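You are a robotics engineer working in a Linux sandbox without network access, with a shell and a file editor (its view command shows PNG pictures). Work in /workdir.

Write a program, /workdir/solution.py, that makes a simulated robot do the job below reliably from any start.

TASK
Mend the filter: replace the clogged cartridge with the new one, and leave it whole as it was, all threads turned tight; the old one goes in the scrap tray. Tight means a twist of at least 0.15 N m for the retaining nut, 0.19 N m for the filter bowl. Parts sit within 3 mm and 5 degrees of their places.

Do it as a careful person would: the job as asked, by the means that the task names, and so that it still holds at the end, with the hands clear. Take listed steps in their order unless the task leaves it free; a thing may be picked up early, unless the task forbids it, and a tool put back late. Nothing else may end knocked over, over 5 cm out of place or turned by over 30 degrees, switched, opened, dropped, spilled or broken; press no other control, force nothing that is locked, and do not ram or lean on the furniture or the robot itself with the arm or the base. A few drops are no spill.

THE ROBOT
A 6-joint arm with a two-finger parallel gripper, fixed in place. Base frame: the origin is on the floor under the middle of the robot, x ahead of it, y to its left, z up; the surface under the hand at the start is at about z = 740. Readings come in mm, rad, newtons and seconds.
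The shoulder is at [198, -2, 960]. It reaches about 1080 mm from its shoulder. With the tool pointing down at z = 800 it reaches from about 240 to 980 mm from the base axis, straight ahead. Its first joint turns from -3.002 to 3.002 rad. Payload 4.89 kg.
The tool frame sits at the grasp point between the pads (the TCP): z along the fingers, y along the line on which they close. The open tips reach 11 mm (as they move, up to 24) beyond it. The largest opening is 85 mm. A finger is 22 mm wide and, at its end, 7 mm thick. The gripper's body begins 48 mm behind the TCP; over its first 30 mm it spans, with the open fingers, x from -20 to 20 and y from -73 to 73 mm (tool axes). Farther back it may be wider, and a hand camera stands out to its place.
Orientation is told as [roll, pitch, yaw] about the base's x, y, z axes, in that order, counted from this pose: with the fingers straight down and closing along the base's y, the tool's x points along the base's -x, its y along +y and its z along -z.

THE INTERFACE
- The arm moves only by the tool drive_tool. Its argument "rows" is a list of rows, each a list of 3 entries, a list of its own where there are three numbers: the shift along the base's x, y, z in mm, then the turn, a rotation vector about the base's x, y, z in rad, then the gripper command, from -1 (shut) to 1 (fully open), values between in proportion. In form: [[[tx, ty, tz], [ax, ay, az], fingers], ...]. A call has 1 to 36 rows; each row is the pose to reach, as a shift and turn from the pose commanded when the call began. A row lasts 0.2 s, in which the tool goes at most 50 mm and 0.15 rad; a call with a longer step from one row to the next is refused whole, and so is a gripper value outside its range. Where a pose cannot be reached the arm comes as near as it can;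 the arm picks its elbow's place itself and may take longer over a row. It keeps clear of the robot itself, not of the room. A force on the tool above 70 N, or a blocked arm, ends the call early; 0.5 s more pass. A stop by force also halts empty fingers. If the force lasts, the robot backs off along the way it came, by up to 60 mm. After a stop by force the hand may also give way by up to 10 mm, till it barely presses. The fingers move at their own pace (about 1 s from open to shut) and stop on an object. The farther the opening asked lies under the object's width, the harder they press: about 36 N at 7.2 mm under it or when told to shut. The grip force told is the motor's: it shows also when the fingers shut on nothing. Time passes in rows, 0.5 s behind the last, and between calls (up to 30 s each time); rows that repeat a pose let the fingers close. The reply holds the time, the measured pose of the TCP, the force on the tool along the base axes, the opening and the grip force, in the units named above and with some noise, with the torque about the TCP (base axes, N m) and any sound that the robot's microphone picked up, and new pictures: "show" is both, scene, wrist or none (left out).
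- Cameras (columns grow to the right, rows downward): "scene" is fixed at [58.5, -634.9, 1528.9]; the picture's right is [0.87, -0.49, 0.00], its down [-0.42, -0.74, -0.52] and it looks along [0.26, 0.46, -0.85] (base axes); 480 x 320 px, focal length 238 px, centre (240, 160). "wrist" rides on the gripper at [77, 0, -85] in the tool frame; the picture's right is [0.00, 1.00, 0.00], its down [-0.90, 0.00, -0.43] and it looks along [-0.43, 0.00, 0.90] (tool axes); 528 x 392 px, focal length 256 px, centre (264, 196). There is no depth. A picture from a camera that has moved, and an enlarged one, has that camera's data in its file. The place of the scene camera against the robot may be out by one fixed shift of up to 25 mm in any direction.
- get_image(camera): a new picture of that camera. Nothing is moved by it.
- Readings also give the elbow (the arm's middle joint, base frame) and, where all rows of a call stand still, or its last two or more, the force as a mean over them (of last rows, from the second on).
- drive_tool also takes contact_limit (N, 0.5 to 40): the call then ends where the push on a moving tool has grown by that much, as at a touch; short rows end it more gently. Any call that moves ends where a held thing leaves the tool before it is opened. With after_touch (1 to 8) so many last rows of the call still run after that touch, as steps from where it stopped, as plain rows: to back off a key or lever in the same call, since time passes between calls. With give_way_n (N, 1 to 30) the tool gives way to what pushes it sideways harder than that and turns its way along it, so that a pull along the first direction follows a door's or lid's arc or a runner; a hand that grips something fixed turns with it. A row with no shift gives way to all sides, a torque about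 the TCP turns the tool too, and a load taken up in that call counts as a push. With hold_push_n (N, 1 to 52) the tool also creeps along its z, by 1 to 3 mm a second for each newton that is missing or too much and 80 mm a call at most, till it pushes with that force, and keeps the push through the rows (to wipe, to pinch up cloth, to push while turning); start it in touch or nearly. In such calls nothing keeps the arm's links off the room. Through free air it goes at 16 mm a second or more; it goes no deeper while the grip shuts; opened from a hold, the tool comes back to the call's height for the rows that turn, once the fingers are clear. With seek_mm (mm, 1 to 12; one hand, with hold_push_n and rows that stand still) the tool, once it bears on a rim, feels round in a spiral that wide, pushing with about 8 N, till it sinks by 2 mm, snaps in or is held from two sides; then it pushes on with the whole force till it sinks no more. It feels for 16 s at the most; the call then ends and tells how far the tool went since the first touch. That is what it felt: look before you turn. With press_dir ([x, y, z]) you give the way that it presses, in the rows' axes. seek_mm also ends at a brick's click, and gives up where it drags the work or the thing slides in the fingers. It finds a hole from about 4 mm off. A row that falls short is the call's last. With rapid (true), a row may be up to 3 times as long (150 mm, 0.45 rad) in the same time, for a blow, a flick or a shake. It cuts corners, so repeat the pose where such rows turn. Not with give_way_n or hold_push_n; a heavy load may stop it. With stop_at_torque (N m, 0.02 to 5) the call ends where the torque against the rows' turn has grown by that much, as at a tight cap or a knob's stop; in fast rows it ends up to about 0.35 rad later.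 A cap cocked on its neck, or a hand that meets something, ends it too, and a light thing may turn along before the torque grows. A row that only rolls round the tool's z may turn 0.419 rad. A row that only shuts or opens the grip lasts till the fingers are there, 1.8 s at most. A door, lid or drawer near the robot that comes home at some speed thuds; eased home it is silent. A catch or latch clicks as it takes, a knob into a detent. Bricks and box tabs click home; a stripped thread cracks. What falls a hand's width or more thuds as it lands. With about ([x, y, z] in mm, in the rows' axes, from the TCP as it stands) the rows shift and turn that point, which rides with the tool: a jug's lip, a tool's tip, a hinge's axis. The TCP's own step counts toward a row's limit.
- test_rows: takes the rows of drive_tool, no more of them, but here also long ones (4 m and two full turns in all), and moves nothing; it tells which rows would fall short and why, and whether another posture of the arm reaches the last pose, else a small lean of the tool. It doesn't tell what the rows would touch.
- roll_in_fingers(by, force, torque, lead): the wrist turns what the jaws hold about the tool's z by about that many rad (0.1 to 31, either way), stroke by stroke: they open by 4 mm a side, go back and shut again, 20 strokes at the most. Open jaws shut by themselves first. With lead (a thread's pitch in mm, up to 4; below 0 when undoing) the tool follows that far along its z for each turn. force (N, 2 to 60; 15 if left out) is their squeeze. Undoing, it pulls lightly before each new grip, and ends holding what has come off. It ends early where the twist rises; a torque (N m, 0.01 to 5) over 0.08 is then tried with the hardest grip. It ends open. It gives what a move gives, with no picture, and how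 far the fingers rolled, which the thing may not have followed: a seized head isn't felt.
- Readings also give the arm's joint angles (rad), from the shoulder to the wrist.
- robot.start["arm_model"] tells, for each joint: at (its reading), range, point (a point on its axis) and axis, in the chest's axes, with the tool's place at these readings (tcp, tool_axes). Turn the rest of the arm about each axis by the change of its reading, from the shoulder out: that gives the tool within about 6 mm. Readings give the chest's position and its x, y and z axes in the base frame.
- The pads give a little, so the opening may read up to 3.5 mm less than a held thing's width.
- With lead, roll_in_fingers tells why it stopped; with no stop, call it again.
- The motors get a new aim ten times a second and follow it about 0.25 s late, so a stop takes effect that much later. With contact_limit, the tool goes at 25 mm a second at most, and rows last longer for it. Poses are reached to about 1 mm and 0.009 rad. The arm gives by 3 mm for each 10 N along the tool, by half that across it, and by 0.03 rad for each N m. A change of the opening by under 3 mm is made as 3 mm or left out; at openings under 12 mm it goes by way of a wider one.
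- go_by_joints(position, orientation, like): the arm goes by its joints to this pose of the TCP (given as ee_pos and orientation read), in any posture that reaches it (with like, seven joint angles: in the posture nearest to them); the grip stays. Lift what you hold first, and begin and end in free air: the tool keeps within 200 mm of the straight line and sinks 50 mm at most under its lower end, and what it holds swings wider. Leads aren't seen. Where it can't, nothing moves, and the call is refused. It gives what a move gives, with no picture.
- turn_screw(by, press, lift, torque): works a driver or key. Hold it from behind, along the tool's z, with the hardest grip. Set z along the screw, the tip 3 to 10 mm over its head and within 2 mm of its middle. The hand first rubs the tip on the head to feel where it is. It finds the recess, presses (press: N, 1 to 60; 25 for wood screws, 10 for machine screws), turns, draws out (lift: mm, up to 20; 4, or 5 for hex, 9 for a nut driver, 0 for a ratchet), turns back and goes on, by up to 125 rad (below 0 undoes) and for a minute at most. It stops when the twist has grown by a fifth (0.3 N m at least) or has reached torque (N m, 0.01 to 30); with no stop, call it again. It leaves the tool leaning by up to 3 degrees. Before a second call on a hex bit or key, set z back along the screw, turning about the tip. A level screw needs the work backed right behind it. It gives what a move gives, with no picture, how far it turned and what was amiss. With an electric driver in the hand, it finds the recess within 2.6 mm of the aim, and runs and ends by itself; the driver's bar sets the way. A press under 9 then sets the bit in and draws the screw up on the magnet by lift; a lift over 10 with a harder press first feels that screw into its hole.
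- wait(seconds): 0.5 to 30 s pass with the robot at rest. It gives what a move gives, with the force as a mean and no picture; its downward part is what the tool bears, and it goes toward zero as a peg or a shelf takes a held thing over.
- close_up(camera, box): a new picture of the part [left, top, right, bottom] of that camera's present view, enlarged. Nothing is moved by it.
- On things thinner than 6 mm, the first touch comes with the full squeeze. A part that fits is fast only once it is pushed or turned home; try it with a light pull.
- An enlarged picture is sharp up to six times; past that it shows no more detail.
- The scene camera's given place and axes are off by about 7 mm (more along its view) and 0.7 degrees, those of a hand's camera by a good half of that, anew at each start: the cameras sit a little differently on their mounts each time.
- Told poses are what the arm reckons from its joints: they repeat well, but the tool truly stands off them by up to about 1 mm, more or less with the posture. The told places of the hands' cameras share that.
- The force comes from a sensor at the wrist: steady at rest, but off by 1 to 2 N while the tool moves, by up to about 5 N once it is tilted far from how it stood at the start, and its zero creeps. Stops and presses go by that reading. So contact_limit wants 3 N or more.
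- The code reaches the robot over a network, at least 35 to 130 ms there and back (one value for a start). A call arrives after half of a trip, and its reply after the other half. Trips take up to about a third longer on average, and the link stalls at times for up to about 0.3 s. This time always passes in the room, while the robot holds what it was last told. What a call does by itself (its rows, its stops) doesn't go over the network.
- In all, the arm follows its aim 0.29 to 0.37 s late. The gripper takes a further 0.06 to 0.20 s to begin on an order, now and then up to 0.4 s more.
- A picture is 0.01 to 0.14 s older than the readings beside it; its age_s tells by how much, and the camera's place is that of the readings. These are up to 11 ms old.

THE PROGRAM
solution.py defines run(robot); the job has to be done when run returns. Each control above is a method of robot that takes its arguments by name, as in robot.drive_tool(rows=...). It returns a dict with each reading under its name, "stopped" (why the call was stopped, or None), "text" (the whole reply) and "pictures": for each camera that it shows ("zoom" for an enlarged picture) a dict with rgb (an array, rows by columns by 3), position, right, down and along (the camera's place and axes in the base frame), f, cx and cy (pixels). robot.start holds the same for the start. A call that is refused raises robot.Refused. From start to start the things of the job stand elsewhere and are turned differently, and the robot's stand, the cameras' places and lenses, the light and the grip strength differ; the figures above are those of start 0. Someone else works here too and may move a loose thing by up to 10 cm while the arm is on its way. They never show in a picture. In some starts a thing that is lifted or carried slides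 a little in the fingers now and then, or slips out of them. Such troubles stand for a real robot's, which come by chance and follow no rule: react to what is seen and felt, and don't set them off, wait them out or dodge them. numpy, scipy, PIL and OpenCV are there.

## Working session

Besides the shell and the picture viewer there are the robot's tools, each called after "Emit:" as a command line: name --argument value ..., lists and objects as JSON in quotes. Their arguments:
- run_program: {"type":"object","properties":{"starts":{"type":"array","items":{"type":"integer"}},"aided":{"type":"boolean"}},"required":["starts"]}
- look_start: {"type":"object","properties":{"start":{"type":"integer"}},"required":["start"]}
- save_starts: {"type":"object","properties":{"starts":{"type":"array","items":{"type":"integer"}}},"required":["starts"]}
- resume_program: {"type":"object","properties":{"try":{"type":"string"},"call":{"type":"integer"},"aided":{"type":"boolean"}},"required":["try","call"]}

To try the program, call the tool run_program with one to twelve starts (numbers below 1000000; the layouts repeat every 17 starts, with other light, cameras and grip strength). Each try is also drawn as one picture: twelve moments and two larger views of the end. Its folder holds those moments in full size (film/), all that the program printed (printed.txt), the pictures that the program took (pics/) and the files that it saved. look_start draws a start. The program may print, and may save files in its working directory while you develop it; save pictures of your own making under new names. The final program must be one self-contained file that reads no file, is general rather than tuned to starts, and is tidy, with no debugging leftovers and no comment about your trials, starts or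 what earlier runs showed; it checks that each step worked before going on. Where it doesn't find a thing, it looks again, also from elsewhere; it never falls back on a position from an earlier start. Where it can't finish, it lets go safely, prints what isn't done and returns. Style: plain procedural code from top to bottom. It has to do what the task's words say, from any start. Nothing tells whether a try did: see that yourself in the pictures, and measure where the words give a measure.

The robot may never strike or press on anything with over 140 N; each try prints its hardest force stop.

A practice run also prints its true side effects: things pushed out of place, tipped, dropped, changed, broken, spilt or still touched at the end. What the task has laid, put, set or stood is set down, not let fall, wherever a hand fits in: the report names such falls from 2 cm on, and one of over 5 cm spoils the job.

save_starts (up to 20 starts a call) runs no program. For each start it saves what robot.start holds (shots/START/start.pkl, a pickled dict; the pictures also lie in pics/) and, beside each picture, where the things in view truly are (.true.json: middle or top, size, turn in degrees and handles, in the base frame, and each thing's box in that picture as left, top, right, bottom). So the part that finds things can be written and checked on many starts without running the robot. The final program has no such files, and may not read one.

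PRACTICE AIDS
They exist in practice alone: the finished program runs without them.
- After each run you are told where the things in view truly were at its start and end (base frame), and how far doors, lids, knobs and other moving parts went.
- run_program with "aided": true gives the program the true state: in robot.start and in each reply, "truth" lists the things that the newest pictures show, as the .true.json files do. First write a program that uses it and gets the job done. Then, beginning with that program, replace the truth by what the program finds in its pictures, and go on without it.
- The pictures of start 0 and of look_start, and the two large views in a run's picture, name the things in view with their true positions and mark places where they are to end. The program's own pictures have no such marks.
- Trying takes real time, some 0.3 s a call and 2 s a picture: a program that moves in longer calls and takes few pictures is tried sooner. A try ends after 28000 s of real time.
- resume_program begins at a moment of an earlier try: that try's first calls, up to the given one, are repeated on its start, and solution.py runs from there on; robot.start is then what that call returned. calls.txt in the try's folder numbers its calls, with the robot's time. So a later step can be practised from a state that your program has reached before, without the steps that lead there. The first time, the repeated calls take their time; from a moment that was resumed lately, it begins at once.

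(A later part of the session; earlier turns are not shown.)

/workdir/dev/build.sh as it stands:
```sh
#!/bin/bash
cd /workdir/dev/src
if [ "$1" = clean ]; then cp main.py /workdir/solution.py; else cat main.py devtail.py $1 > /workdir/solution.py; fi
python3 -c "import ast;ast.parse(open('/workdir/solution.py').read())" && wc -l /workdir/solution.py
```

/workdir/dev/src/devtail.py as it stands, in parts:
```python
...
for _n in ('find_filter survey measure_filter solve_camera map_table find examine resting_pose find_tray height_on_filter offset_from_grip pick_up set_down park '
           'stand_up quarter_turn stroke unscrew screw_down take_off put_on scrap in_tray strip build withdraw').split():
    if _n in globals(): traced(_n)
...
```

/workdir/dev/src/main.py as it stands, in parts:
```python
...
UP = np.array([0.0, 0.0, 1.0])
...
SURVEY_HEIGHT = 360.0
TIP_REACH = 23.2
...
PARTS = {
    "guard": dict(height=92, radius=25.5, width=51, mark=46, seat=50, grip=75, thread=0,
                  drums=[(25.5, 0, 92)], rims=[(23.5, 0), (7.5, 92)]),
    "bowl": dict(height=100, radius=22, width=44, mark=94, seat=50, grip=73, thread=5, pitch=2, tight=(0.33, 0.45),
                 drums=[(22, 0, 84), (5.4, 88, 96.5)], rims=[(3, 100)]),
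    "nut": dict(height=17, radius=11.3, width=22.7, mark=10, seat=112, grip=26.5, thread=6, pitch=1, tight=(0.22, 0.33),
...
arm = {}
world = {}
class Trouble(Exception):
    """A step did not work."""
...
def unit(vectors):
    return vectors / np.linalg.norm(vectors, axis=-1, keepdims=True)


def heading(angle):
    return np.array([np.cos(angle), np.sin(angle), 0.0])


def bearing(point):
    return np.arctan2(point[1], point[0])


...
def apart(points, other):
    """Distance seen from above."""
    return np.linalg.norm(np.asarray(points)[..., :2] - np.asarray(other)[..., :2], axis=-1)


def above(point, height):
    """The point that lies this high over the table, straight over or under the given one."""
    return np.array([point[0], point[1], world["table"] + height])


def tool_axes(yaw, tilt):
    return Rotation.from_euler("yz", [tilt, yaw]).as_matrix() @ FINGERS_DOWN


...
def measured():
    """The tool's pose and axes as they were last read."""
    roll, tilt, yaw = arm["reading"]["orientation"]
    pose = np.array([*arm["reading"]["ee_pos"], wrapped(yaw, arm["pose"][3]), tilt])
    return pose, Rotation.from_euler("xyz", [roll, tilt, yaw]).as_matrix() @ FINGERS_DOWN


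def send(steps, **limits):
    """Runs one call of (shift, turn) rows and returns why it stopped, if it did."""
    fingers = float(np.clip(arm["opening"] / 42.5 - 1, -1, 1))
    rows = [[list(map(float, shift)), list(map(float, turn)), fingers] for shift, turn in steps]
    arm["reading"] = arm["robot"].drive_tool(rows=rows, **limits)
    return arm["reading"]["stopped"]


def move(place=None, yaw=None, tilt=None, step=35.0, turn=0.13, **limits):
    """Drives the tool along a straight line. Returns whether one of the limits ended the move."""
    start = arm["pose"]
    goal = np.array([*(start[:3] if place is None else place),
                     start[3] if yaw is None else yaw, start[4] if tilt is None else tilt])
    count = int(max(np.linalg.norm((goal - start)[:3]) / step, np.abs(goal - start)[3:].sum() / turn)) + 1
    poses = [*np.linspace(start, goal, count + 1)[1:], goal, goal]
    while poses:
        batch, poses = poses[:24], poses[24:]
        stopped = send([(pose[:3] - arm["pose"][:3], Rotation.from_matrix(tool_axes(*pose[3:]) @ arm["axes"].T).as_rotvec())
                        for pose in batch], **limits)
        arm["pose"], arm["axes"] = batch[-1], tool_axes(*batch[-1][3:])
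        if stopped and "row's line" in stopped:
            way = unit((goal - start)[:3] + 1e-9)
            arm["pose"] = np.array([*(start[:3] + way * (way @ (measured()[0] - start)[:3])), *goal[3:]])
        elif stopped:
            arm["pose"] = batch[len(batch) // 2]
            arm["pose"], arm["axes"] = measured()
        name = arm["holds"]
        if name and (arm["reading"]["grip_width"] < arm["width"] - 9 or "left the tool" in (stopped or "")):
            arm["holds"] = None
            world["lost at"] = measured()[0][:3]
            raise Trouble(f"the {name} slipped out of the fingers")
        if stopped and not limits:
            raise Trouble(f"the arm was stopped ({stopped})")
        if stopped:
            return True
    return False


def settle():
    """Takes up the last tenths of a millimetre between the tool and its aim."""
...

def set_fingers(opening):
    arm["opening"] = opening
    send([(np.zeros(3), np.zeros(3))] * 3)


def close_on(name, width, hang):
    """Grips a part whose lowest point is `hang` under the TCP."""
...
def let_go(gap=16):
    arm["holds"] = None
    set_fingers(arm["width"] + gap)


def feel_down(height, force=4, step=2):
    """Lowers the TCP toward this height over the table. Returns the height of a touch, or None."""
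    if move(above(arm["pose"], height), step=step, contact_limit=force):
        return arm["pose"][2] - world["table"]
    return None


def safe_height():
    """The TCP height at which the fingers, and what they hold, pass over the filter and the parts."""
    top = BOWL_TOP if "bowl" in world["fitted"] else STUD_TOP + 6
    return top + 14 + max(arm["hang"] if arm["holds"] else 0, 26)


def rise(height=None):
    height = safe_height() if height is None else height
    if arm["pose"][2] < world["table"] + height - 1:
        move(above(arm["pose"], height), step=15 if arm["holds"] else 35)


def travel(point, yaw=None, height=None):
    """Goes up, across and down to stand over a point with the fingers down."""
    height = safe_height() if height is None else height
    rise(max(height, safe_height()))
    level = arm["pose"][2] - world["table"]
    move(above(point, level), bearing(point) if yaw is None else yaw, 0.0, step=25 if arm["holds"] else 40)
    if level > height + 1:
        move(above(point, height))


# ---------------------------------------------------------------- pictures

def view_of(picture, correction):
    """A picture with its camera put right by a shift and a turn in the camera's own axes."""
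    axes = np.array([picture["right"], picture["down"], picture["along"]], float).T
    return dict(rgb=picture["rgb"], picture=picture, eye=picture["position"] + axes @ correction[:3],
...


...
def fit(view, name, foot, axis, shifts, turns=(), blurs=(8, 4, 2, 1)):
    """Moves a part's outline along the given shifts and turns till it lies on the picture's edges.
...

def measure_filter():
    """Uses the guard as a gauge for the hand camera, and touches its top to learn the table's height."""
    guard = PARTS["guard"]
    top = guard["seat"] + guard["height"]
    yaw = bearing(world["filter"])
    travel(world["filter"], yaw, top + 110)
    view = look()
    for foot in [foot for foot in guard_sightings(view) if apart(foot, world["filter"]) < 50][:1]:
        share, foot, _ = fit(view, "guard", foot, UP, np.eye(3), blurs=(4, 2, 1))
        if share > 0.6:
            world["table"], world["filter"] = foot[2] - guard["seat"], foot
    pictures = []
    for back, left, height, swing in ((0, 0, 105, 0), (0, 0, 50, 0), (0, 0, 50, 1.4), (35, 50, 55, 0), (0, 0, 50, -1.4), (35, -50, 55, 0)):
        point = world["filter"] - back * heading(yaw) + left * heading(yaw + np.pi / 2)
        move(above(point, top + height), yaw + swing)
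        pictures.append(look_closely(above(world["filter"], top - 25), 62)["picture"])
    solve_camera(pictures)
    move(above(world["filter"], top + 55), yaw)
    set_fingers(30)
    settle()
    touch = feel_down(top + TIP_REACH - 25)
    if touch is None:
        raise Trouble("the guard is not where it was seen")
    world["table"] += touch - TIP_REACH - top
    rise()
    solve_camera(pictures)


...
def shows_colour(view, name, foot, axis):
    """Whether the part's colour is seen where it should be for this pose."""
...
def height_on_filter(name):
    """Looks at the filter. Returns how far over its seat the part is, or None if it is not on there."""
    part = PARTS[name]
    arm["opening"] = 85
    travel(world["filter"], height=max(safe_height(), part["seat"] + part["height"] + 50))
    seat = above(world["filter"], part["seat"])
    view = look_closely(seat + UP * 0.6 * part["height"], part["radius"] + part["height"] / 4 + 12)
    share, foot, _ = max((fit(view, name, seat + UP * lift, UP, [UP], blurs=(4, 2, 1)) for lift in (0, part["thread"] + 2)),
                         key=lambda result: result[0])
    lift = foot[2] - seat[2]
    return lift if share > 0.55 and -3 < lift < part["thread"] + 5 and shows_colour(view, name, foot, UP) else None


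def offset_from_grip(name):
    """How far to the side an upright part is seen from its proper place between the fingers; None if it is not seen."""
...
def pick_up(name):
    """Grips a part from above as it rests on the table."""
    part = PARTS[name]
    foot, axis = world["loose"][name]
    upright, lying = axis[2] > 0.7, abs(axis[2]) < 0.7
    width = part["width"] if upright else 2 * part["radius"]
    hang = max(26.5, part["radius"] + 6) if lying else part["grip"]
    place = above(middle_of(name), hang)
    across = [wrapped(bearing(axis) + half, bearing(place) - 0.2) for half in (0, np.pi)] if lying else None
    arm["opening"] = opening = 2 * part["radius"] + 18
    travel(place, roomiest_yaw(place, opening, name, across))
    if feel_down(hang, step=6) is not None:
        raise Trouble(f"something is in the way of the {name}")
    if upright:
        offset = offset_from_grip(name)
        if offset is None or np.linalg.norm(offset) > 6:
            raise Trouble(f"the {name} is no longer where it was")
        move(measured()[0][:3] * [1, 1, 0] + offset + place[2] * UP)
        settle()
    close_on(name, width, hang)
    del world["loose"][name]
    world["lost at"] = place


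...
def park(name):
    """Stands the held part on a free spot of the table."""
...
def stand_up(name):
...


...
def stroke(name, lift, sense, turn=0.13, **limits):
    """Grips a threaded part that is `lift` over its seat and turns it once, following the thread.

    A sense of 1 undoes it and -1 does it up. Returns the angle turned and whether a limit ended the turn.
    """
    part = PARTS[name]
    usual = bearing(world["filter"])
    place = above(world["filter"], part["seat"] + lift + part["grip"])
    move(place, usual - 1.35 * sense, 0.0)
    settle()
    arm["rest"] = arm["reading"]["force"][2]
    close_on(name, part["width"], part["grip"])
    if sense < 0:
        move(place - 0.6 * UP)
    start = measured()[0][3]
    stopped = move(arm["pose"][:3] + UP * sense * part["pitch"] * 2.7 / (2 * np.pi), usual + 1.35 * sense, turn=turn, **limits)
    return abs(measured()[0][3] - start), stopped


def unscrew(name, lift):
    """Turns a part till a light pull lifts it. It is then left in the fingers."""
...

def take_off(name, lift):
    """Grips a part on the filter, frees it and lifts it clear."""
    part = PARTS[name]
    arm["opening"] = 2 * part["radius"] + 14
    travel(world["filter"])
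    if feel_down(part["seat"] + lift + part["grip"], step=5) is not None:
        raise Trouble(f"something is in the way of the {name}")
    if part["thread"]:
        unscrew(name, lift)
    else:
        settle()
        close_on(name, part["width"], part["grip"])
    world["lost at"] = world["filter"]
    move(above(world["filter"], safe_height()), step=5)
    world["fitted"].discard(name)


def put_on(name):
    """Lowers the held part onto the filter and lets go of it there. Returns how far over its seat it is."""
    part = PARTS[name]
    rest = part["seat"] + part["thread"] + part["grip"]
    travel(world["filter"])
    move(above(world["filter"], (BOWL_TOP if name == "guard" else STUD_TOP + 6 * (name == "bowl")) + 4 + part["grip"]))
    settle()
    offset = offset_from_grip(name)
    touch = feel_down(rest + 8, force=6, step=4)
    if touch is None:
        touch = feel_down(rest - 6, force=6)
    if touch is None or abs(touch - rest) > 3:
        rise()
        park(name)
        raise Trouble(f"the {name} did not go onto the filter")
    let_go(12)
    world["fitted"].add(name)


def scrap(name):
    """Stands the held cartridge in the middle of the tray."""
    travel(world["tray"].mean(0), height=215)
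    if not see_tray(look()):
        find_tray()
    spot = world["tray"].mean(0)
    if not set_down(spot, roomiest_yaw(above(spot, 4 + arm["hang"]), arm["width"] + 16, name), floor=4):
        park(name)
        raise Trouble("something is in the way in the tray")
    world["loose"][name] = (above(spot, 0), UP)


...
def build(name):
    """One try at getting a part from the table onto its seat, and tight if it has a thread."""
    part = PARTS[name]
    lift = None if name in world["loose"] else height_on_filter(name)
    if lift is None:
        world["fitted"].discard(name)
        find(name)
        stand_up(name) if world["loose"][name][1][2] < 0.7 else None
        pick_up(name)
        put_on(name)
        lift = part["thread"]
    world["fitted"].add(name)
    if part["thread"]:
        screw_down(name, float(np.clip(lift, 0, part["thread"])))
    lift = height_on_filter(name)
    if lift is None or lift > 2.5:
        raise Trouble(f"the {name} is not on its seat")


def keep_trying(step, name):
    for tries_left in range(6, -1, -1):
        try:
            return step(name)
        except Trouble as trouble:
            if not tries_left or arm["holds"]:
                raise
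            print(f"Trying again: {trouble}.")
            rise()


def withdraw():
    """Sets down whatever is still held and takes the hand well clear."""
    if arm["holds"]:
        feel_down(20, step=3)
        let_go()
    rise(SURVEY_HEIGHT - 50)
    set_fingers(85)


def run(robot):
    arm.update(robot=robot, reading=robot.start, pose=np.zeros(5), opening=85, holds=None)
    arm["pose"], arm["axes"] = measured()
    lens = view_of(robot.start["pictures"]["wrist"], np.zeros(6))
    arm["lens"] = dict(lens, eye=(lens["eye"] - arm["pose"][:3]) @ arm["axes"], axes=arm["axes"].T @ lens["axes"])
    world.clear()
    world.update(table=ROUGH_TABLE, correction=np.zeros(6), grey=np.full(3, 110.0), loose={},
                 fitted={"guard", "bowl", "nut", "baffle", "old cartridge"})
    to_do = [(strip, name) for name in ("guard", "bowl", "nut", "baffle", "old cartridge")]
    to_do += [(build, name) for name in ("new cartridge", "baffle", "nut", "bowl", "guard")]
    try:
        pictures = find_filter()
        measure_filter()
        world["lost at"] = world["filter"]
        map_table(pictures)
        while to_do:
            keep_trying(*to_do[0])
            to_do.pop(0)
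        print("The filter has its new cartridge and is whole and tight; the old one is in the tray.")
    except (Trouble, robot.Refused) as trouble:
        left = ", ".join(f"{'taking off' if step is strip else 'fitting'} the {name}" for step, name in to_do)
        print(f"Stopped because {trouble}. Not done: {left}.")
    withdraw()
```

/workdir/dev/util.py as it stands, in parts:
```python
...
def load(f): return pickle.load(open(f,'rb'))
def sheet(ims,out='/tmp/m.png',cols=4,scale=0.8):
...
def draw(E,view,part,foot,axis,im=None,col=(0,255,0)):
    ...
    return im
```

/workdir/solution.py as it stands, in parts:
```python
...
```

```bash
cd /workdir/dev; cat > t_h.py <<'E'
import sys; sys.path.insert(0,'src')
import main as E
from util import *
ims=[]
for n,name in ((209,'baffle'),(223,'old cartridge'),(280,'new cartridge'),(316,'new cartridge'),(571,'baffle'),(107,'nut')):
    d=load(f'../runs/017_start1/p{n:04d}.pkl'); E.world.update(d['world'])
    v=E.view_of(d['pic'],E.world['correction']); p=E.PARTS[name]
    seat=E.above(E.world['filter'],p['seat'])
    print(name,E.fit(v,name,seat,E.UP,np.eye(3)[:2],blurs=(4,2,1)),E.fit(v,name,seat,E.UP,np.eye(3),blurs=(4,2,1)),[t for t in d['truth'] if t['name'] in('baffle','cartridge')])
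    ims.append(draw(E,v,p,seat,E.UP))
sheet(ims,cols=3,scale=0.9)
E
python3 t_h.py
```

```text
baffle (np.float64(0.7840909090909091), array([ 470.32, -699.66,  841.  ]), array([0., 0., 1.])) (np.float64(0.7670454545454546), array([ 470.68, -700.18,  839.48]), array([0., 0., 1.])) [{'name': 'cartridge', 'centre': [257.0, -619.0, 757.0], 'size': [27.0, 27.0, 34.0], 'yaw': 70.0, 'tilt': 0, 'foot_top_z': [740.0, 774.0]}, {'name': 'baffle', 'centre': [470.0, -700.0, 846.0], 'size': [33.0, 33.0, 11.0], 'yaw': -180.0, 'tilt': 0, 'foot_top_z': [841.0, 852.0]}]
old cartridge (np.float64(0.8549618320610687), array([ 470.19, -699.79,  807.  ]), array([0., 0., 1.])) (np.float64(0.8244274809160306), array([ 470.29, -699.97,  806.44]), array([0., 0., 1.])) [{'name': 'cartridge', 'centre': [257.0, -619.0, 757.0], 'size': [27.0, 27.0, 34.0], 'yaw': 70.0, 'tilt': 0, 'foot_top_z': [740.0, 774.0]}, {'name': 'baffle', 'centre': [411.0, -480.0, 745.0], 'size': [33.0, 33.0, 11.0], 'yaw': -173.0, 'tilt': 0, 'foot_top_z': [740.0, 751.0]}]
new cartridge (np.float64(0.8778625954198473), array([ 470.25, -699.01,  807.  ]), array([0., 0., 1.])) (np.float64(0.8778625954198473), array([ 470.24, -699.  ,  807.02]), array([0., 0., 1.])) [{'name': 'cartridge', 'centre': [470.0, -700.0, 824.0], 'size': [27.0, 27.0, 34.0], 'yaw': 80.0, 'tilt': 0, 'foot_top_z': [807.0, 841.0]}, {'name': 'baffle', 'centre': [411.0, -480.0, 745.0], 'size': [33.0, 33.0, 11.0], 'yaw': -173.0, 'tilt': 0, 'foot_top_z': [740.0, 751.0]}]
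new cartridge (np.float64(0.8702290076335878), array([ 470.24, -699.31,  807.  ]), array([0., 0., 1.])) (np.float64(0.8549618320610687), array([ 470.12, -699.15,  807.46]), array([0., 0., 1.])) [{'name': 'cartridge', 'centre': [470.0, -700.0, 824.0], 'size': [27.0, 27.0, 34.0], 'yaw': 80.0, 'tilt': 0, 'foot_top_z': [807.0, 841.0]}, {'name': 'baffle', 'centre': [411.0, -480.0, 745.0], 'size': [33.0, 33.0, 11.0], 'yaw': -173.0, 'tilt': 0, 'foot_top_z': [740.0, 751.0]}]
baffle (np.float64(0.7443181818181818), array([ 470.83, -699.87,  841.  ]), array([0., 0., 1.])) (np.float64(0.75), array([ 471.13, -700.33,  839.71]), array([0., 0., 1.])) [{'name': 'cartridge', 'centre': [470.0, -700.0, 824.0], 'size': [27.0, 27.0, 34.0], 'yaw': 80.0, 'tilt': 0, 'foot_top_z': [807.0, 841.0]}, {'name': 'baffle', 'centre': [471.0, -700.0, 846.0], 'size': [33.0, 33.0, 11.0], 'yaw': 169.0, 'tilt': 0, 'foot_top_z': [841.0, 852.0]}]
nut (np.float64(0.6875), array([ 469.74, -699.43,  852.  ]), array([0., 0., 1.])) (np.float64(0.8645833333333334), array([ 470.62, -700.8 ,  849.49]), array([0., 0., 1.])) [{'name': 'cartridge', 'centre': [257.0, -619.0, 757.0], 'size': [27.0, 27.0, 34.0], 'yaw': 70.0, 'tilt': 0, 'foot_top_z': [740.0, 774.0]}, {'name': 'baffle', 'centre': [470.0, -700.0, 846.0], 'size': [33.0, 33.0, 11.0], 'yaw': -180.0, 'tilt': 0, 'foot_top_z': [841.0, 852.0]}]
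```

View /tmp/m.png

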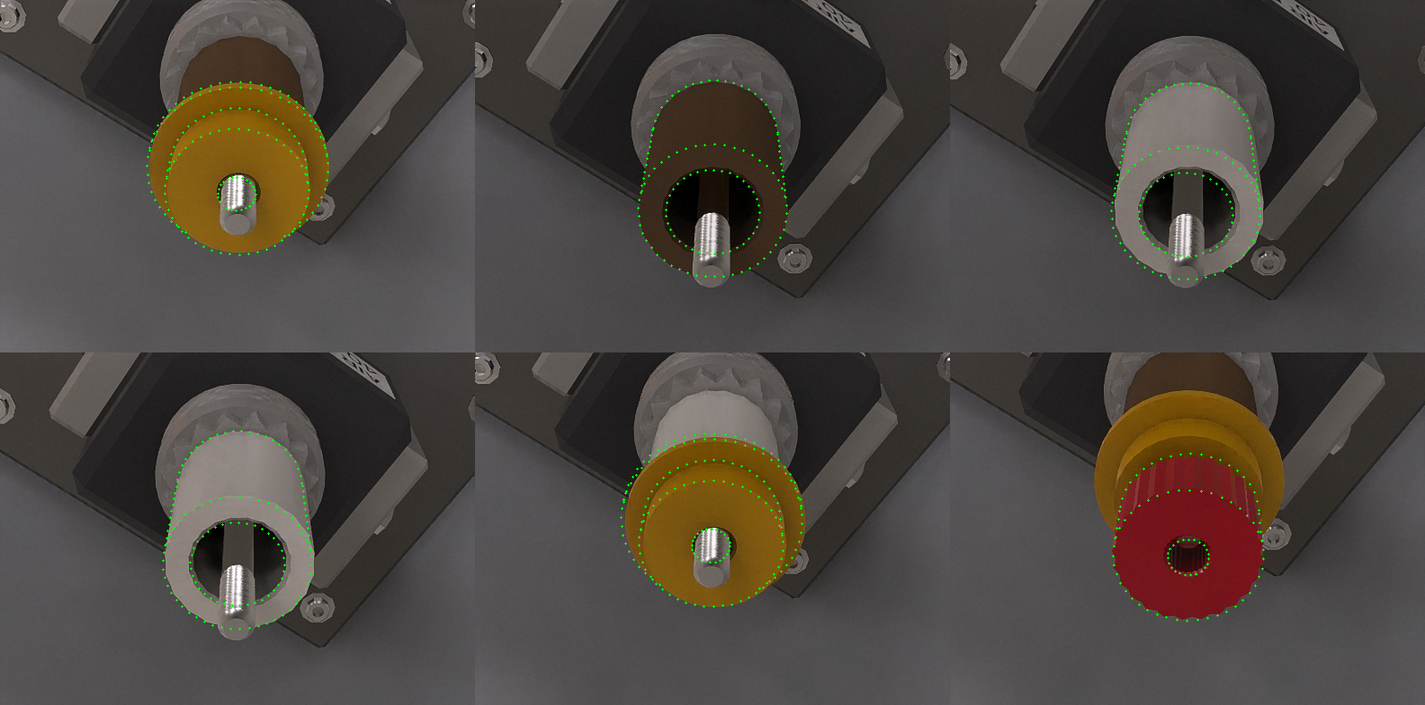

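```bash
cd /workdir/dev; cp src/main.py src/main_v1.py; python3 - <<'E'
import re
s=open('src/main.py').read()
def rep(a,b,n=1):
    global s
    assert s.count(a)>=1,a
    assert n is None or s.count(a)==n,(a,s.count(a))
    s=s.replace(a,b)
def cut(start,end,new):
    global s
    i=s.index(start); j=s.index(end,i)
    s=s[:i]+new+s[j:]

# motion
cut('def move(place','def set_fingers','''def check_grip():
    name = arm["holds"]
    if name and (arm["reading"]["grip_width"] < arm["width"] - 9 or "left the tool" in (arm["reading"]["stopped"] or "")):
        arm["holds"] = None
        world["lost at"] = measured()[0][:3]
        raise Trouble(f"the {name} slipped out of the fingers")


def move(place=None, yaw=None, tilt=None, step=35.0, turn=0.13, **limits):
    """Drives the tool along a straight line. Returns whether one of the limits ended the move."""
    start = arm["pose"]
    goal = np.array([*(start[:3] if place is None else place),
                     start[3] if yaw is None else yaw, start[4] if tilt is None else tilt])
    count = int(max(np.linalg.norm((goal - start)[:3]) / step, np.abs(goal - start)[3:].sum() / turn)) + 1
    poses = [*np.linspace(start, goal, count + 1)[1:], goal, goal]
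    while poses:
        batch, poses = poses[:24], poses[24:]
        stopped = send([(pose[:3] - arm["pose"][:3], Rotation.from_matrix(tool_axes(*pose[3:]) @ arm["axes"].T).as_rotvec())
                        for pose in batch], **limits)
        arm["pose"], arm["axes"] = batch[-1], tool_axes(*batch[-1][3:])
        if stopped and "row's line" in stopped:
            way = unit((goal - start)[:3] + 1e-9)
            arm["pose"] = np.array([*(start[:3] + way * (way @ (measured()[0] - start)[:3])), *goal[3:]])
        elif stopped or "short" in arm["reading"]["text"]:
            arm["pose"] = batch[len(batch) // 2]
            arm["pose"], arm["axes"] = measured()
        check_grip()
        if stopped and not limits:
            raise Trouble(f"the arm was stopped ({stopped})")
        if stopped:
            return True
    return False


''')
rep('''def safe_height():''','''def seek():
    """Feels round with a light push till the held part drops over what it stands on. Returns the TCP's height then."""
    send([(np.zeros(3), np.zeros(3))] * 3, hold_push_n=8, seek_mm=5)
    arm["pose"], arm["axes"] = measured()
    check_grip()
    return arm["pose"][2] - world["table"]


def safe_height():''')
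cut('def travel(','# ---------------------------------------------------------------- pictures','''def travel(point, yaw=None, height=None):
    """Goes up and across to stand over a point with the fingers down, or as near as the arm reaches at that height."""
    height = safe_height() if height is None else height
    rise()
    point = point * min(1, min(1075 - 0.64 * height, 975) / apart(point, [0, 0]))
    move(above(point, height), bearing(point) if yaw is None else yaw, 0.0, step=25 if arm["holds"] else 40)


''')
rep('''    set_fingers(30)
    settle()
    touch = feel_down(top + TIP_REACH - 25)
    if touch is None:
        raise Trouble("the guard is not where it was seen")
    world["table"] += touch - TIP_REACH - top
    rise()
''','''    world["table"] += touch_guard(4)
''')
rep('''def measure_filter():''','''def touch_guard(force):
    """Presses on the guard's top with the fingertips. Returns how far over its proper height it is then felt."""
    level = PARTS["guard"]["seat"] + PARTS["guard"]["height"] + TIP_REACH
    set_fingers(30)
    touch = feel_down(level - 22, force, step=2 if force < 10 else 1)
    if touch is None:
        raise Trouble("the guard is not where it was seen")
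    move(above(world["filter"], level + 15))
    return touch - level


def measure_filter():''')
rep('''    share, foot, _ = max((fit(view, name, seat + UP * lift, UP, [UP], blurs=(4, 2, 1)) for lift in (0, part["thread"] + 2)),
                         key=lambda result: result[0])
    lift = foot[2] - seat[2]
    return lift if share > 0.55 and -3 < lift < part["thread"] + 5 and shows_colour(view, name, foot, UP) else None
''','''    share, foot, _ = max((fit(view, name, seat + UP * lift, UP, [UP, view["axes"][:, 0]], blurs=(4, 2, 1))
                          for lift in (0, part["thread"] + 2)), key=lambda result: result[0])
    lift = foot[2] - seat[2]
    there = share > 0.58 and apart(foot, seat) < 3 and -3.5 < lift < part["thread"] + 6
    return lift if there and shows_colour(view, name, foot, UP) else None
''')
rep('''place[2] * UP)
        settle()
''','''place[2] * UP)
''')
rep('''    move(place, usual - 1.35 * sense, 0.0)
    settle()
''','''    move(place, usual - 1.35 * sense, 0.0)
''')
cut('def take_off(','def scrap(','''def take_off(name, lift):
    """Grips a part on the filter, frees it and lifts it clear."""
    part = PARTS[name]
    arm["opening"] = 2 * part["radius"] + 14
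    travel(world["filter"])
    if feel_down(part["seat"] + lift + part["grip"], step=5) is not None:
        raise Trouble(f"something is in the way of the {name}")
    if part["thread"]:
        unscrew(name, lift)
    else:
        close_on(name, part["width"], part["grip"])
    if move(arm["pose"][:3] + 16 * UP, step=2, contact_limit=38 if name == "guard" else 12):
        raise Trouble(f"the {name} does not come free")
    move(above(world["filter"], safe_height()), step=5)
    world["fitted"].discard(name)


def put_on(name):
    """Lowers the held part onto the filter till it bears on its seat or its thread, and lets go of it there."""
    part = PARTS[name]
    rest = part["seat"] + part["grip"] + (1.5 if name == "guard" else part["thread"])
    travel(world["filter"])
    offset = offset_from_grip(name)
    if offset is None or np.linalg.norm(offset) > 3:
        raise Trouble(f"the {name} has shifted in the fingers")
    move(arm["pose"][:3] - offset)
    touch = feel_down(rest + 8, force=6, step=4)
    if touch is None:
        touch = feel_down(rest - 7, force=6)
    if touch is not None and touch > rest + 1.5:
        touch = seek()
    if touch is None or touch > rest + 3:
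        raise Trouble(f"the {name} did not go onto the filter")
    let_go(12)
    world["fitted"].add(name)


def snap_guard():
    """Presses the guard home, and feels whether it then sits as low as it did at first."""
    for force in (24, 30, 32):
        travel(world["filter"])
        touch_guard(force)
        if touch_guard(4) < 0.6:
            return
    raise Trouble("the guard does not snap home")


''')
rep('''        stand_up(name) if world["loose"][name][1][2] < 0.7 else None
''','''        if world["loose"][name][1][2] < 0.7:
            stand_up(name)
''')
rep('''    lift = height_on_filter(name)
    if lift is None or lift > 2.5:''','''    if name == "guard":
        snap_guard()
    lift = height_on_filter(name)
    if lift is None or lift > 2.8:''')
cut('def keep_trying(','def run(','''def free_hand():
    """Leaves a held part on the filter if it is still on there, or else stands it on the table."""
    if arm["holds"] in world["fitted"]:
        let_go(12)
    rise()
    if arm["holds"]:
        park(arm["holds"])


def keep_trying(step, name):
    for tries_left in range(7, -1, -1):
        try:
            free_hand()
            return step(name)
        except Trouble as trouble:
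            if not tries_left:
                raise
            print(f"Trying again: {trouble}.")


def withdraw():
    """Sets down whatever is still held and takes the hand well clear."""
    if arm["holds"] and arm["holds"] not in world["fitted"]:
        feel_down(20, step=3)
    if arm["holds"]:
        let_go(12)
    travel(arm["pose"][:3], height=300)


''')
rep('''    rise(SURVEY_HEIGHT - 50)''','',0) if False else None
open('src/main.py','w').write(s)
E
grep -n "settle\|rise(" src/main.py; cat > src/x_short.py <<'E'
def _run(robot):
    arm.update(robot=robot, reading=robot.start, pose=np.zeros(5), opening=85, holds=None)
    arm["pose"], arm["axes"] = measured()
    world.update(table=740.)
    a=bearing(arm['pose'])
    for r in (800,850,860,865,880,930,800):
        move(above(r*heading(a),360),a)
        print(r,arm['pose'],measured()[0],arm['reading']['stopped'],[l for l in arm['reading']['text'].split('\n') if l.split(':')[0] not in arm['reading'] or l.split(':')[0] in ('note','notes')], list(arm['reading'])[-4:])
E
./build.sh x_short.py
```

```text
185:def rise(height=None):
194:    rise()
699:        rise()
702:    rise()
901:    rise()
1027 /workdir/solution.py
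```

Emit:
run_program --starts '[10]' --aided true

```text
start 10: the program ran to its end; ended at 11 s after 7 calls; force stops 0; side effects: none; picture: runs/019_start10/film.png
truly, at the start (base frame, mm): cartridge middle [569.0, 335.0, 757.0], turned 138.0 degrees; filter bowl middle [600.0, 470.0, 840.0], turned -90.0 degrees; bowl guard middle [600.0, 470.0, 836.0], turned -90.0 degrees; scrap tray top [722.0, 150.0, 744.0], turned -99.0 degrees
truly, at the end (base frame, mm): cartridge middle [569.0, 335.0, 757.0], turned 138.0 degrees; filter bowl middle [600.0, 470.0, 840.0], turned -90.0 degrees; bowl guard middle [600.0, 470.0, 836.0], turned -90.0 degrees; scrap tray top [722.0, 150.0, 744.0], turned -99.0 degrees; leaflet middle [787.0, 580.0, 873.0], turned -100.0 degrees
800 [ 579.14  551.91 1100.      0.76    0.  ] [ 578.7   551.8  1100.2     0.76   -0.  ] None [] ['chest position', 'chest axes', 'truth', 'pictures']
850 [ 615.33  586.4  1100.      0.76    0.  ] [ 615.4   586.3  1099.8     0.76   -0.  ] None [] ['chest position', 'chest axes', 'truth', 'pictures']
860 [ 622.57  593.3  1100.      0.76    0.  ] [ 622.5   593.3  1100.1     0.76   -0.  ] None [] ['chest position', 'chest axes', 'truth', 'pictures']
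865 [ 626.19  596.75 1100.      0.76    0.  ] [ 625.5   596.1  1099.8     0.76   -0.  ] None [] ['chest position', 'chest axes', 'truth', 'pictures']
880 [ 637.05  607.1  1100.      0.76    0.  ] [ 634.8   605.7  1099.      0.76   -0.01] None [] ['chest position', 'chest axes', 'truth', 'pictures']
930 [ 634.8   605.7  1099.1     0.76   -0.01] [ 634.8   605.7  1099.1     0.76   -0.01] None [] ['chest position', 'chest axes', 'truth', 'pictures']
800 [ 579.14  551.91 1100.      0.76   -0.01] [ 579.6   551.6  1099.7     0.76   -0.01] None [] ['chest position', 'chest axes', 'truth', 'pictures']
calls 7 cpu 0
```

```bash
cd /workdir/dev; python3 - <<'E'
s=open('src/main.py').read()
def rep(a,b):
    global s
    assert s.count(a)==1,(a,s.count(a))
    s=s.replace(a,b)
rep('''def rise(height=None):
    height = safe_height() if height is None else height
    if arm["pose"][2] < world["table"] + height - 1:
        move(above(arm["pose"], height), step=15 if arm["holds"] else 35)
''','''def rise():
    if arm["pose"][2] < world["table"] + safe_height() - 1:
        move(above(arm["pose"], safe_height()), step=15 if arm["holds"] else 35)
''')
rep('''    point = point * min(1, min(1075 - 0.64 * height, 975) / apart(point, [0, 0]))
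''','''    point = point * min(1, np.sqrt(995 ** 2 - (height + 140) ** 2) / apart(point, [0, 0]))
''')
rep('''    move(arm["pose"][:3] - offset)
''','''    move(above(world["filter"] - offset, safe_height()))
''')
rep('''    if arm["holds"]:
        let_go(12)
    travel(arm["pose"][:3], height=300)
''','''    if arm["holds"]:
        let_go(12)
    travel(arm["pose"][:3], height=300)
''')
open('src/main.py','w').write(s)
t=open('src/devtail.py').read()
t=t.replace("'stand_up quarter_turn","'stand_up seek snap_guard touch_guard free_hand quarter_turn")
open('src/devtail.py','w').write(t)
E
./build.sh
```

```text
1018 /workdir/solution.py
```

Emit:
run_program --starts '[0,3,8,11,13,16]' --aided true

```text
start 0: the program ran to its end; ended at 1167 s after 471 calls; force stops 0; side effects: none; picture: runs/020_start0/film.png
truly, at the start (base frame, mm): cartridge middle [485.0, -663.0, 757.0], turned 47.0 degrees; filter bowl middle [620.0, -650.0, 840.0], turned 180.0 degrees; bowl guard middle [620.0, -650.0, 836.0], turned 180.0 degrees; scrap tray top [333.0, -592.0, 744.0], turned 154.0 degrees; scrap tray middle [333.0, -592.0, 752.0], turned 154.0 degrees
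truly, at the end (base frame, mm): retaining nut middle [620.0, -650.0, 860.0], turned 84.0 degrees; filter bowl middle [620.0, -650.0, 840.0], turned 132.0 degrees; bowl guard middle [620.0, -650.0, 836.0], turned -180.0 degrees; clogged cartridge middle [333.0, -593.0, 761.0], turned 143.0 degrees; scrap tray top [333.0, -592.0, 744.0], turned 154.0 degrees; leaflet middle [571.0, -900.0, 873.0], turned -172.0 degrees; scrap tray middle [333.0, -592.0, 752.0], turned 154.0 degrees
Trying again: the arm was stopped (stopped in row 1: the held thing left the tool; the commanded pose is now the measured one).
The filter has its new cartridge and is whole and tight; the old one is in the tray.
calls 471 cpu 18

start 3: the program ran to its end; ended at 1178 s after 482 calls; force stops 0; side effects: none; picture: runs/020_start3/film.png
truly, at the start (base frame, mm): cartridge middle [438.0, -584.0, 757.0], turned 170.0 degrees; bowl guard middle [620.0, -650.0, 836.0], turned 180.0 degrees; scrap tray top [405.0, -698.0, 744.0], turned 162.0 degrees
truly, at the end (base frame, mm): cartridge middle [620.0, -650.0, 824.0], turned 143.0 degrees; retaining nut middle [620.0, -650.0, 860.0], turned 89.0 degrees; filter bowl middle [620.0, -650.0, 840.0], turned 132.0 degrees; bowl guard middle [620.0, -650.0, 836.0], turned 180.0 degrees; clogged cartridge middle [407.0, -697.0, 761.0], turned 143.0 degrees; scrap tray top [405.0, -698.0, 744.0], turned 162.0 degrees; leaflet middle [626.0, -892.0, 873.0], turned 177.0 degrees; scrap tray middle [405.0, -698.0, 752.0], turned 162.0 degrees
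Trying again: the guard has shifted in the fingers.
The filter has its new cartridge and is whole and tight; the old one is in the tray.
calls 482 cpu 20

start 8: the program ran to its end; ended at 140 s after 96 calls; force stops 0; side effects: none; picture: runs/020_start8/film.png
truly, at the start (base frame, mm): cartridge middle [380.0, -724.0, 757.0], turned -69.0 degrees; filter bowl middle [570.0, -650.0, 840.0], turned 180.0 degrees; bowl guard middle [570.0, -650.0, 836.0], turned 180.0 degrees; scrap tray top [403.0, -577.0, 744.0], turned -63.0 degrees
truly, at the end (base frame, mm): cartridge middle [380.0, -724.0, 757.0], turned -69.0 degrees; filter bowl middle [570.0, -650.0, 840.0], turned 180.0 degrees; bowl guard middle [570.0, -650.0, 836.0], turned 180.0 degrees; scrap tray top [403.0, -577.0, 744.0], turned -63.0 degrees
Stopped because the new cartridge is nowhere to be seen. Not done: taking off the guard, taking off the bowl, taking off the nut, taking off the baffle, taking off the old cartridge, fitting the new cartridge, fitting the baffle, fitting the nut, fitting the bowl, fitting the guard.
calls 96 cpu 14

start 11: the program ran to its end; ended at 1156 s after 463 calls; force stops 0; side effects: none; picture: runs/020_start11/film.png
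truly, at the start (base frame, mm): cartridge middle [398.0, -544.0, 757.0], turned -18.0 degrees; filter bowl middle [470.0, -650.0, 840.0], turned 180.0 degrees; bowl guard middle [470.0, -650.0, 836.0], turned 180.0 degrees; scrap tray top [174.0, -715.0, 744.0], turned 154.0 degrees; solenoid valve middle [-450.0, -695.0, 770.0], turned -172.0 degrees; blanking block middle [-515.0, -700.0, 755.0], turned -175.0 degrees
truly, at the end (base frame, mm): cartridge middle [470.0, -650.0, 824.0], turned -65.0 degrees; retaining nut middle [470.0, -650.0, 860.0], turned 85.0 degrees; filter bowl middle [470.0, -650.0, 840.0], turned 132.0 degrees; bowl guard middle [470.0, -650.0, 836.0], turned -180.0 degrees; clogged cartridge middle [174.0, -716.0, 761.0], turned 146.0 degrees; scrap tray top [174.0, -715.0, 744.0], turned 154.0 degrees; leaflet middle [508.0, -901.0, 873.0], turned 166.0 degrees; scrap tray middle [174.0, -715.0, 752.0], turned 154.0 degrees
The filter has its new cartridge and is whole and tight; the old one is in the tray.
calls 463 cpu 22

start 13: the program ran to its end; ended at 1129 s after 471 calls; force stops 0; side effects: none; picture: runs/020_start13/film.png
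truly, at the start (base frame, mm): cartridge middle [697.0, 608.0, 757.0], turned -81.0 degrees; bowl guard middle [600.0, 570.0, 836.0], turned -90.0 degrees; scrap tray top [563.0, 330.0, 744.0], turned -5.0 degrees
truly, at the end (base frame, mm): cartridge middle [600.0, 570.0, 824.0], turned -90.0 degrees; retaining nut middle [600.0, 570.0, 860.0], turned 171.0 degrees; filter bowl middle [600.0, 570.0, 840.0], turned -139.0 degrees; bowl guard middle [600.0, 570.0, 836.0], turned -89.0 degrees; clogged cartridge middle [565.0, 331.0, 761.0], turned -81.0 degrees; scrap tray top [563.0, 330.0, 744.0], turned -5.0 degrees; leaflet middle [871.0, 546.0, 873.0], turned -99.0 degrees; scrap tray middle [563.0, 330.0, 752.0], turned -5.0 degrees
Trying again: the old cartridge is not in the tray.
The filter has its new cartridge and is whole and tight; the old one is in the tray.
calls 471 cpu 18

start 16: the program ran to its end; ended at 1180 s after 484 calls; force stops 0; side effects: none; picture: runs/020_start16/film.png
truly, at the start (base frame, mm): cartridge middle [342.0, -791.0, 757.0], turned -145.0 degrees; bowl guard middle [520.0, -750.0, 836.0], turned 180.0 degrees; scrap tray top [265.0, -663.0, 744.0], turned -123.0 degrees
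truly, at the end (base frame, mm): cartridge middle [520.0, -750.0, 824.0], turned -133.0 degrees; retaining nut middle [520.0, -750.0, 860.0], turned 87.0 degrees; filter bowl middle [520.0, -750.0, 840.0], turned 134.0 degrees; bowl guard middle [520.0, -750.0, 836.0], turned -179.0 degrees; clogged cartridge middle [265.0, -665.0, 761.0], turned 167.0 degrees; scrap tray top [265.0, -663.0, 744.0], turned -123.0 degrees; leaflet middle [535.0, -1033.0, 873.0], turned 177.0 degrees; scrap tray middle [265.0, -663.0, 752.0], turned -123.0 degrees
Trying again: the nut does not come free.
Trying again: the nut is no longer where it was.
The filter has its new cartridge and is whole and tight; the old one is in the tray.
calls 484 cpu 19
```

```bash
cd /workdir; echo S0; grep -n -B14 -A14 "left the tool" runs/020_start0/log.txt | cut -c1-210 | head -50; echo S3; grep -n -B16 -A3 "shifted in the" runs/020_start3/log.txt | cut -c1-200 | head -40
```

```text
S0
853- 448       drive n5 t1120.0 p[620.0, -650.6, 875.5] o[0.002, 0.0, -0.794] F[-0.9, 4.6, 0.5] Tz0.02 w51.1 g35.0 {'contact_limit': 6}  
854- 449       drive n10 t1122.1 p[619.9, -650.6, 867.2] o[0.003, 0.005, -0.794] F[0.0, 1.9, 0.6] Tz0.02 w51.1 g35.3 {'contact_limit': 6} stopped in row 7: the force on the tool changed by as much as was aske 
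855-         < feel_down  126.80
856- 450     drive n3 t1123.8 p[620.5, -651.3, 867.3] o[0.003, 0.005, -0.794] F[0.0, 1.1, -0.4] Tz0.02 w63.2 g0.1   
857- 450        TRUTH bowl guard [620.0, -650.0, 837.0] yaw -180.0 tilt 0
858-       > snap_guard 
859- 451     drive n4 t1125.4 p[620.7, -651.2, 929.3] o[0.003, 0.005, -0.794] F[0.2, 1.3, -0.6] Tz-0.01 w63.2 g0.0   
860- 452     drive n3 t1126.8 p[619.5, -650.5, 930.4] o[0.003, 0.005, -0.794] F[0.3, 1.3, -0.9] Tz0.0 w63.2 g0.1   
861-         > touch_guard 24
862- 453       drive n3 t1128.8 p[619.5, -650.5, 930.4] o[0.003, 0.005, -0.794] F[0.1, 1.0, -0.9] Tz0.0 w30.4 g0.0   
863- 454         drive n24 t1134.5 p[619.5, -650.9, 906.6] o[0.003, 0.004, -0.794] F[0.0, 1.3, 0.6] Tz0.0 w30.4 g0.1 {'contact_limit': 24}  
864- 455         drive n24 t1138.5 p[619.5, -650.8, 905.3] o[0.001, 0.0, -0.794] F[-0.1, 1.3, 1.6] Tz0.01 w30.4 g0.3 {'contact_limit': 24} stopped in row 17: the force on the tool changed by as much as was ask 
865- 455            TRUTH bowl guard [620.0, -650.0, 836.0] yaw -180.0 tilt 0
866-           < feel_down  164.90
867: 456       drive n3 t1139.2 p[619.7, -650.4, 907.6] o[0.001, 0.0, -0.794] F[0.0, 0.9, -0.9] Tz0.0 w30.0 g0.1  stopped in row 1: the held thing left the tool; the commanded pose is  
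868:         ! touch_guard Trouble('the arm was stopped (stopped in row 1: the held thing left the tool; the commanded pose is now the measured one)')
869:       ! snap_guard Trouble('the arm was stopped (stopped in row 1: the held thing left the tool; the commanded pose is now the measured one)')
870:     ! build Trouble('the arm was stopped (stopped in row 1: the held thing left the tool; the commanded pose is now the measured one)')
871-     > free_hand 
872- 457   drive n3 t1140.6 p[619.6, -650.5, 930.4] o[0.001, 0.0, -0.794] F[-0.3, 1.1, -0.9] Tz0.0 w30.0 g0.1   
873-     > build guard
874-       > height_on_filter guard
875- 458     drive n3 t1142.0 p[619.6, -650.5, 932.3] o[0.0, 0.0, -0.81] F[-0.5, 1.3, -0.6] Tz-0.01 w85.0 g0.1   
876- 459     close_up [156, 105, 379, 270]
877-         < fit guard (0.96,[ 619.9  -650.04  790.33],[0. 0. 1.])
878-         < fit guard (0.96,[ 619.9  -650.04  790.29],[0. 0. 1.])
879-         < shows_colour  True
880-       < height_on_filter  -0.07
881-       > snap_guard 
882- 460     drive n3 t1143.6 p[620.0, -650.6, 930.4] o[0.0, 0.0, -0.81] F[0.2, 1.2, -0.4] Tz0.0 w85.0 g0.0   
883-         > touch_guard 24
884- 461       drive n3 t1145.8 p[620.0, -650.6, 930.5] o[0.0, 0.0, -0.81] F[0.1, 1.3, -0.2] Tz0.01 w29.6 g0.0   
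S3
839-         > offset_from_grip guard
840- 442       close_up [119, 142, 401, 352]
841-           < fit guard (0.81,[ 519.8  -548.55  739.6 ],[-0. -0.  1.])
842-           < shows_colour  True
843-         < offset_from_grip  [-0.91 -0.36 -0.  ]
844- 443     drive n3 t1097.3 p[520.0, -549.1, 814.5] o[0.002, 0.002, -0.797] F[0.2, 1.2, -0.2] Tz0.03 w69.2 g0.0   
845- 444     drive n3 t1099.2 p[520.0, -549.1, 814.7] o[0.002, 0.002, -0.797] F[0.2, 1.2, -0.3] Tz0.03 w51.3 g36.4   
846-       > put_on guard
847- 445     drive n13 t1102.6 p[519.9, -548.3, 978.6] o[0.002, 0.002, -0.797] F[-0.2, 1.0, -1.3] Tz0.0 w51.3 g36.4   
848- 445        HELD bowl guard [0.08 0.21 4.6 ] tilt 0
849- 446     drive n8 t1104.9 p[620.0, -648.9, 979.0] o[0.002, 0.002, -0.797] F[0.3, 1.1, -0.7] Tz0.01 w51.3 g36.3   
850- 446        HELD bowl guard [-0.84  0.58  5.  ] tilt 0
851-         > offset_from_grip guard
852- 447       close_up [119, 142, 401, 352]
853- 447          HELD bowl guard [-0.84  0.58  5.  ] tilt 0
854-           < fit guard (0.37,[ 614.94 -643.49  904.01],[-0. -0.  1.])
855:       ! put_on Trouble('the guard has shifted in the fingers')
856:     ! build Trouble('the guard has shifted in the fingers')
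857-     > free_hand 
858-       > park guard
859-         < roomiest_yaw  -0.81
```

```bash
cd /workdir; echo S16; grep -n -B14 -A6 "does not come free" runs/020_start16/log.txt | cut -c1-200 | head -24;  echo S13; grep -n -B14 -A18 "not in the tray" runs/020_start13/log.txt | cut -c1-160 | head -40; echo S8; grep -n -A30 "> map_table" runs/020_start8/log.txt | cut -c1-160
```

```text
S16
270- 120         drive n23 t278.7 p[520.8, -749.9, 880.6] o[-0.005, 0.0, 0.391] F[2.8, 1.2, 2.4] Tz0.0 w22.8 g42.7   
271-           < stroke  (2.71,False)
272- 121       drive n3 t280.0 p[520.7, -749.8, 880.6] o[-0.007, -0.002, 0.389] F[2.3, 2.5, -1.0] Tz0.0 w22.8 g42.5   
273- 122       drive n3 t281.4 p[520.7, -749.9, 880.6] o[-0.005, -0.004, 0.387] F[3.1, 0.1, -5.2] Tz-0.01 w22.8 g43.0   
274- 123       drive n3 t282.8 p[520.7, -749.9, 880.6] o[-0.005, -0.004, 0.387] F[2.6, 1.0, 0.6] Tz-0.02 w22.8 g42.9   
275- 124       drive n3 t284.5 p[519.8, -751.3, 880.4] o[0.0, 0.004, 0.388] F[-0.5, 0.6, 0.2] Tz-0.01 w34.4 g0.1   
276-           > stroke nut 1.29 1
277- 125         drive n23 t289.9 p[519.7, -751.3, 880.5] o[-0.001, 0.002, -2.311] F[-0.4, 0.4, -0.3] Tz0.0 w34.4 g0.0   
278- 126         drive n3 t291.6 p[519.5, -751.1, 880.6] o[-0.001, 0.002, -2.311] F[-1.8, 1.9, -0.1] Tz0.0 w22.8 g42.4   
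279- 127         drive n23 t297.0 p[520.9, -749.8, 881.0] o[-0.007, -0.002, 0.384] F[1.7, 3.9, 1.3] Tz-0.03 w22.8 g42.6   
280-           < stroke  (2.69,False)
281- 128       drive n3 t298.4 p[521.0, -749.8, 880.9] o[-0.005, 0.0, 0.39] F[2.2, 2.0, -0.7] Tz-0.03 w22.8 g43.2   
282- 129       drive n3 t299.7 p[521.0, -749.8, 881.0] o[-0.003, 0.0, 0.39] F[2.1, 2.6, -3.2] Tz0.01 w22.8 g43.5   
283- 130     drive n11 t301.5 p[521.0, -749.9, 881.0] o[0.0, 0.0, 0.391] F[0.0, 0.5, -0.8] Tz-0.01 w22.8 g43.0 {'contact_limit': 12} stopped in row 6: the force on the tool changed by as much as was a
284:       ! take_off Trouble('the nut does not come free')
285:     ! strip Trouble('the nut does not come free')
286-     > free_hand 
287- 131   drive n3 t303.4 p[519.7, -750.4, 882.0] o[0.0, 0.0, 0.382] F[-0.3, 0.3, 0.1] Tz-0.02 w34.8 g0.0   
288- 132   drive n3 t304.7 p[519.8, -750.6, 910.1] o[0.0, 0.0, 0.382] F[-0.7, 0.0, -0.4] Tz-0.02 w34.8 g0.0   
289-     > strip nut
290-       > height_on_filter nut
291- 133     drive n13 t308.1 p[519.7, -750.7, 920.2] o[0.0, -0.002, -0.962] F[-0.3, 0.5, -0.3] Tz-0.02 w85.1 g0.0   
S13
447-         < roomiest_yaw  0.93
448-         > set_down [563.73 330.76] 0.93
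449- 232       drive n6 t549.3 p[563.8, 330.8, 922.2] o[0.0, 0.002, 0.93] F[0.2, 0.6, 0.2] Tz0.01 w25.9 g35.2   
450- 233         drive n24 t555.5 p[564.0, 330.7, 794.9] o[0.0, 0.002, 0.929] F[0.2, 0.2, 0.5] Tz0.02 w25.9 g34.7 {'contact_limit': 4}  
451- 234         drive n16 t557.9 p[564.0, 330.8, 783.2] o[0.0, 0.002, 0.929] F[0.2, 0.4, 0.8] Tz0.02 w25.9 g35.4 {'contact_limit': 4} stopped in row 9: the for
452-           < feel_down  42.50
453- 235       drive n3 t559.6 p[564.0, 330.8, 783.2] o[0.0, 0.002, 0.929] F[0.0, 0.2, 0.3] Tz0.02 w42.1 g0.1   
454- 236       drive n6 t561.5 p[563.5, 330.6, 909.4] o[0.0, 0.002, 0.929] F[0.3, 0.8, -0.7] Tz0.0 w42.4 g0.1   
455-         < set_down  True
456-       > in_tray old cartridge
457- 237     drive n6 t563.5 p[563.4, 330.3, 955.4] o[-0.002, 0.0, 0.53] F[0.3, 0.1, -0.3] Tz0.0 w85.3 g0.1   
458- 238     get_image 
459-         < see_tray  True
460-       < in_tray  False
461:     ! strip Trouble('the old cartridge is not in the tray')
462-     > free_hand 
463-     > strip old cartridge
464-       > in_tray old cartridge
465- 239     drive n3 t564.9 p[563.4, 330.3, 955.4] o[-0.002, 0.0, 0.53] F[0.4, 0.4, 0.1] Tz0.0 w85.3 g0.0   
466- 240     get_image 
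467-         < see_tray  True
468-       < in_tray  True
469-     > free_hand 
470-     > build new cartridge
471-       > find new cartridge
472-         > examine new cartridge [695.9 608.2 757.7]
473- 241       drive n10 t567.7 p[695.8, 608.3, 909.4] o[0.0, 0.0, 0.714] F[0.8, -0.1, 0.0] Tz0.03 w85.3 g0.1   
474- 242       get_image 
475-           > resting_pose view [260.52 164.74] new cartridge
476- 243         close_up [215, 131, 307, 200]
477-             < fit new cartridge (0.94,[695.79 608.12 740.7 ],[0. 0. 1.])
478-             < shows_colour  True
479-           < resting_pose  ([695.79 608.12 740.7 ],[0. 0. 1.])
S8
91:     > map_table (view,view,view,view)
92-       < see_tray  True
93-       > find new cartridge (view,view,view,view)
94-         > examine new cartridge [ 468.15 -589.67  753.7 ]
95-  27       drive n3 t49.9 p[569.0, -649.7, 930.2] o[0.002, 0.0, -0.846] F[0.4, -0.2, -0.4] Tz-0.03 w85.3 g0.1   
96-  28       drive n5 t51.6 p[468.4, -589.4, 930.0] o[-0.004, 0.002, -0.902] F[0.4, -0.1, 0.2] Tz0.01 w85.3 g0.0   
97-  29       get_image 
98-         < examine  False
99-         > examine new cartridge [ 419.37 -516.28  753.7 ]
100-  30       drive n5 t53.5 p[419.3, -516.4, 930.1] o[-0.004, 0.004, -0.894] F[0.6, -0.3, 0.3] Tz-0.02 w85.3 g0.1   
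101-  31       get_image 
102-         < examine  False
103-         > examine new cartridge [ 347.25 -535.57  753.7 ]
104-  32       drive n4 t55.2 p[347.3, -535.2, 930.2] o[-0.004, 0.001, -0.996] F[0.4, 0.0, 0.0] Tz0.0 w85.3 g0.1   
105-  33       get_image 
106-         < examine  False
107-         > examine new cartridge [ 548.07 -821.8   753.7 ]
108-  34       drive n10 t57.9 p[517.6, -775.0, 930.2] o[-0.002, -0.004, -0.981] F[-0.1, -0.2, 0.3] Tz0.0 w85.3 g0.3   
109-  35       get_image 
110-         < examine  False
111-         > examine new cartridge [ 290.5 -896.9  753.7]
112-  36       drive n9 t59.8 p[385.4, -840.1, 929.5] o[0.0, -0.007, -1.145] F[0.5, 0.0, 0.2] Tz0.0 w85.3 g0.1   
113-  37       get_image 
114-         < examine  False
115-         > examine new cartridge [ 375.16 -636.56  753.7 ]
116-  38       drive n8 t62.5 p[375.3, -636.5, 930.4] o[-0.002, 0.002, -1.037] F[0.2, -0.6, -0.1] Tz-0.01 w85.3 g0.1   
117-  39       get_image 
118-         < examine  False
119-  40     drive n9 t65.2 p[567.1, -647.4, 1100.1] o[0.002, 0.002, -0.852] F[-0.3, 0.0, 0.3] Tz-0.01 w85.3 g0.1   
120-  41     get_image 
121-         > examine new cartridge [ 376.14 -639.46  753.7 ]
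```

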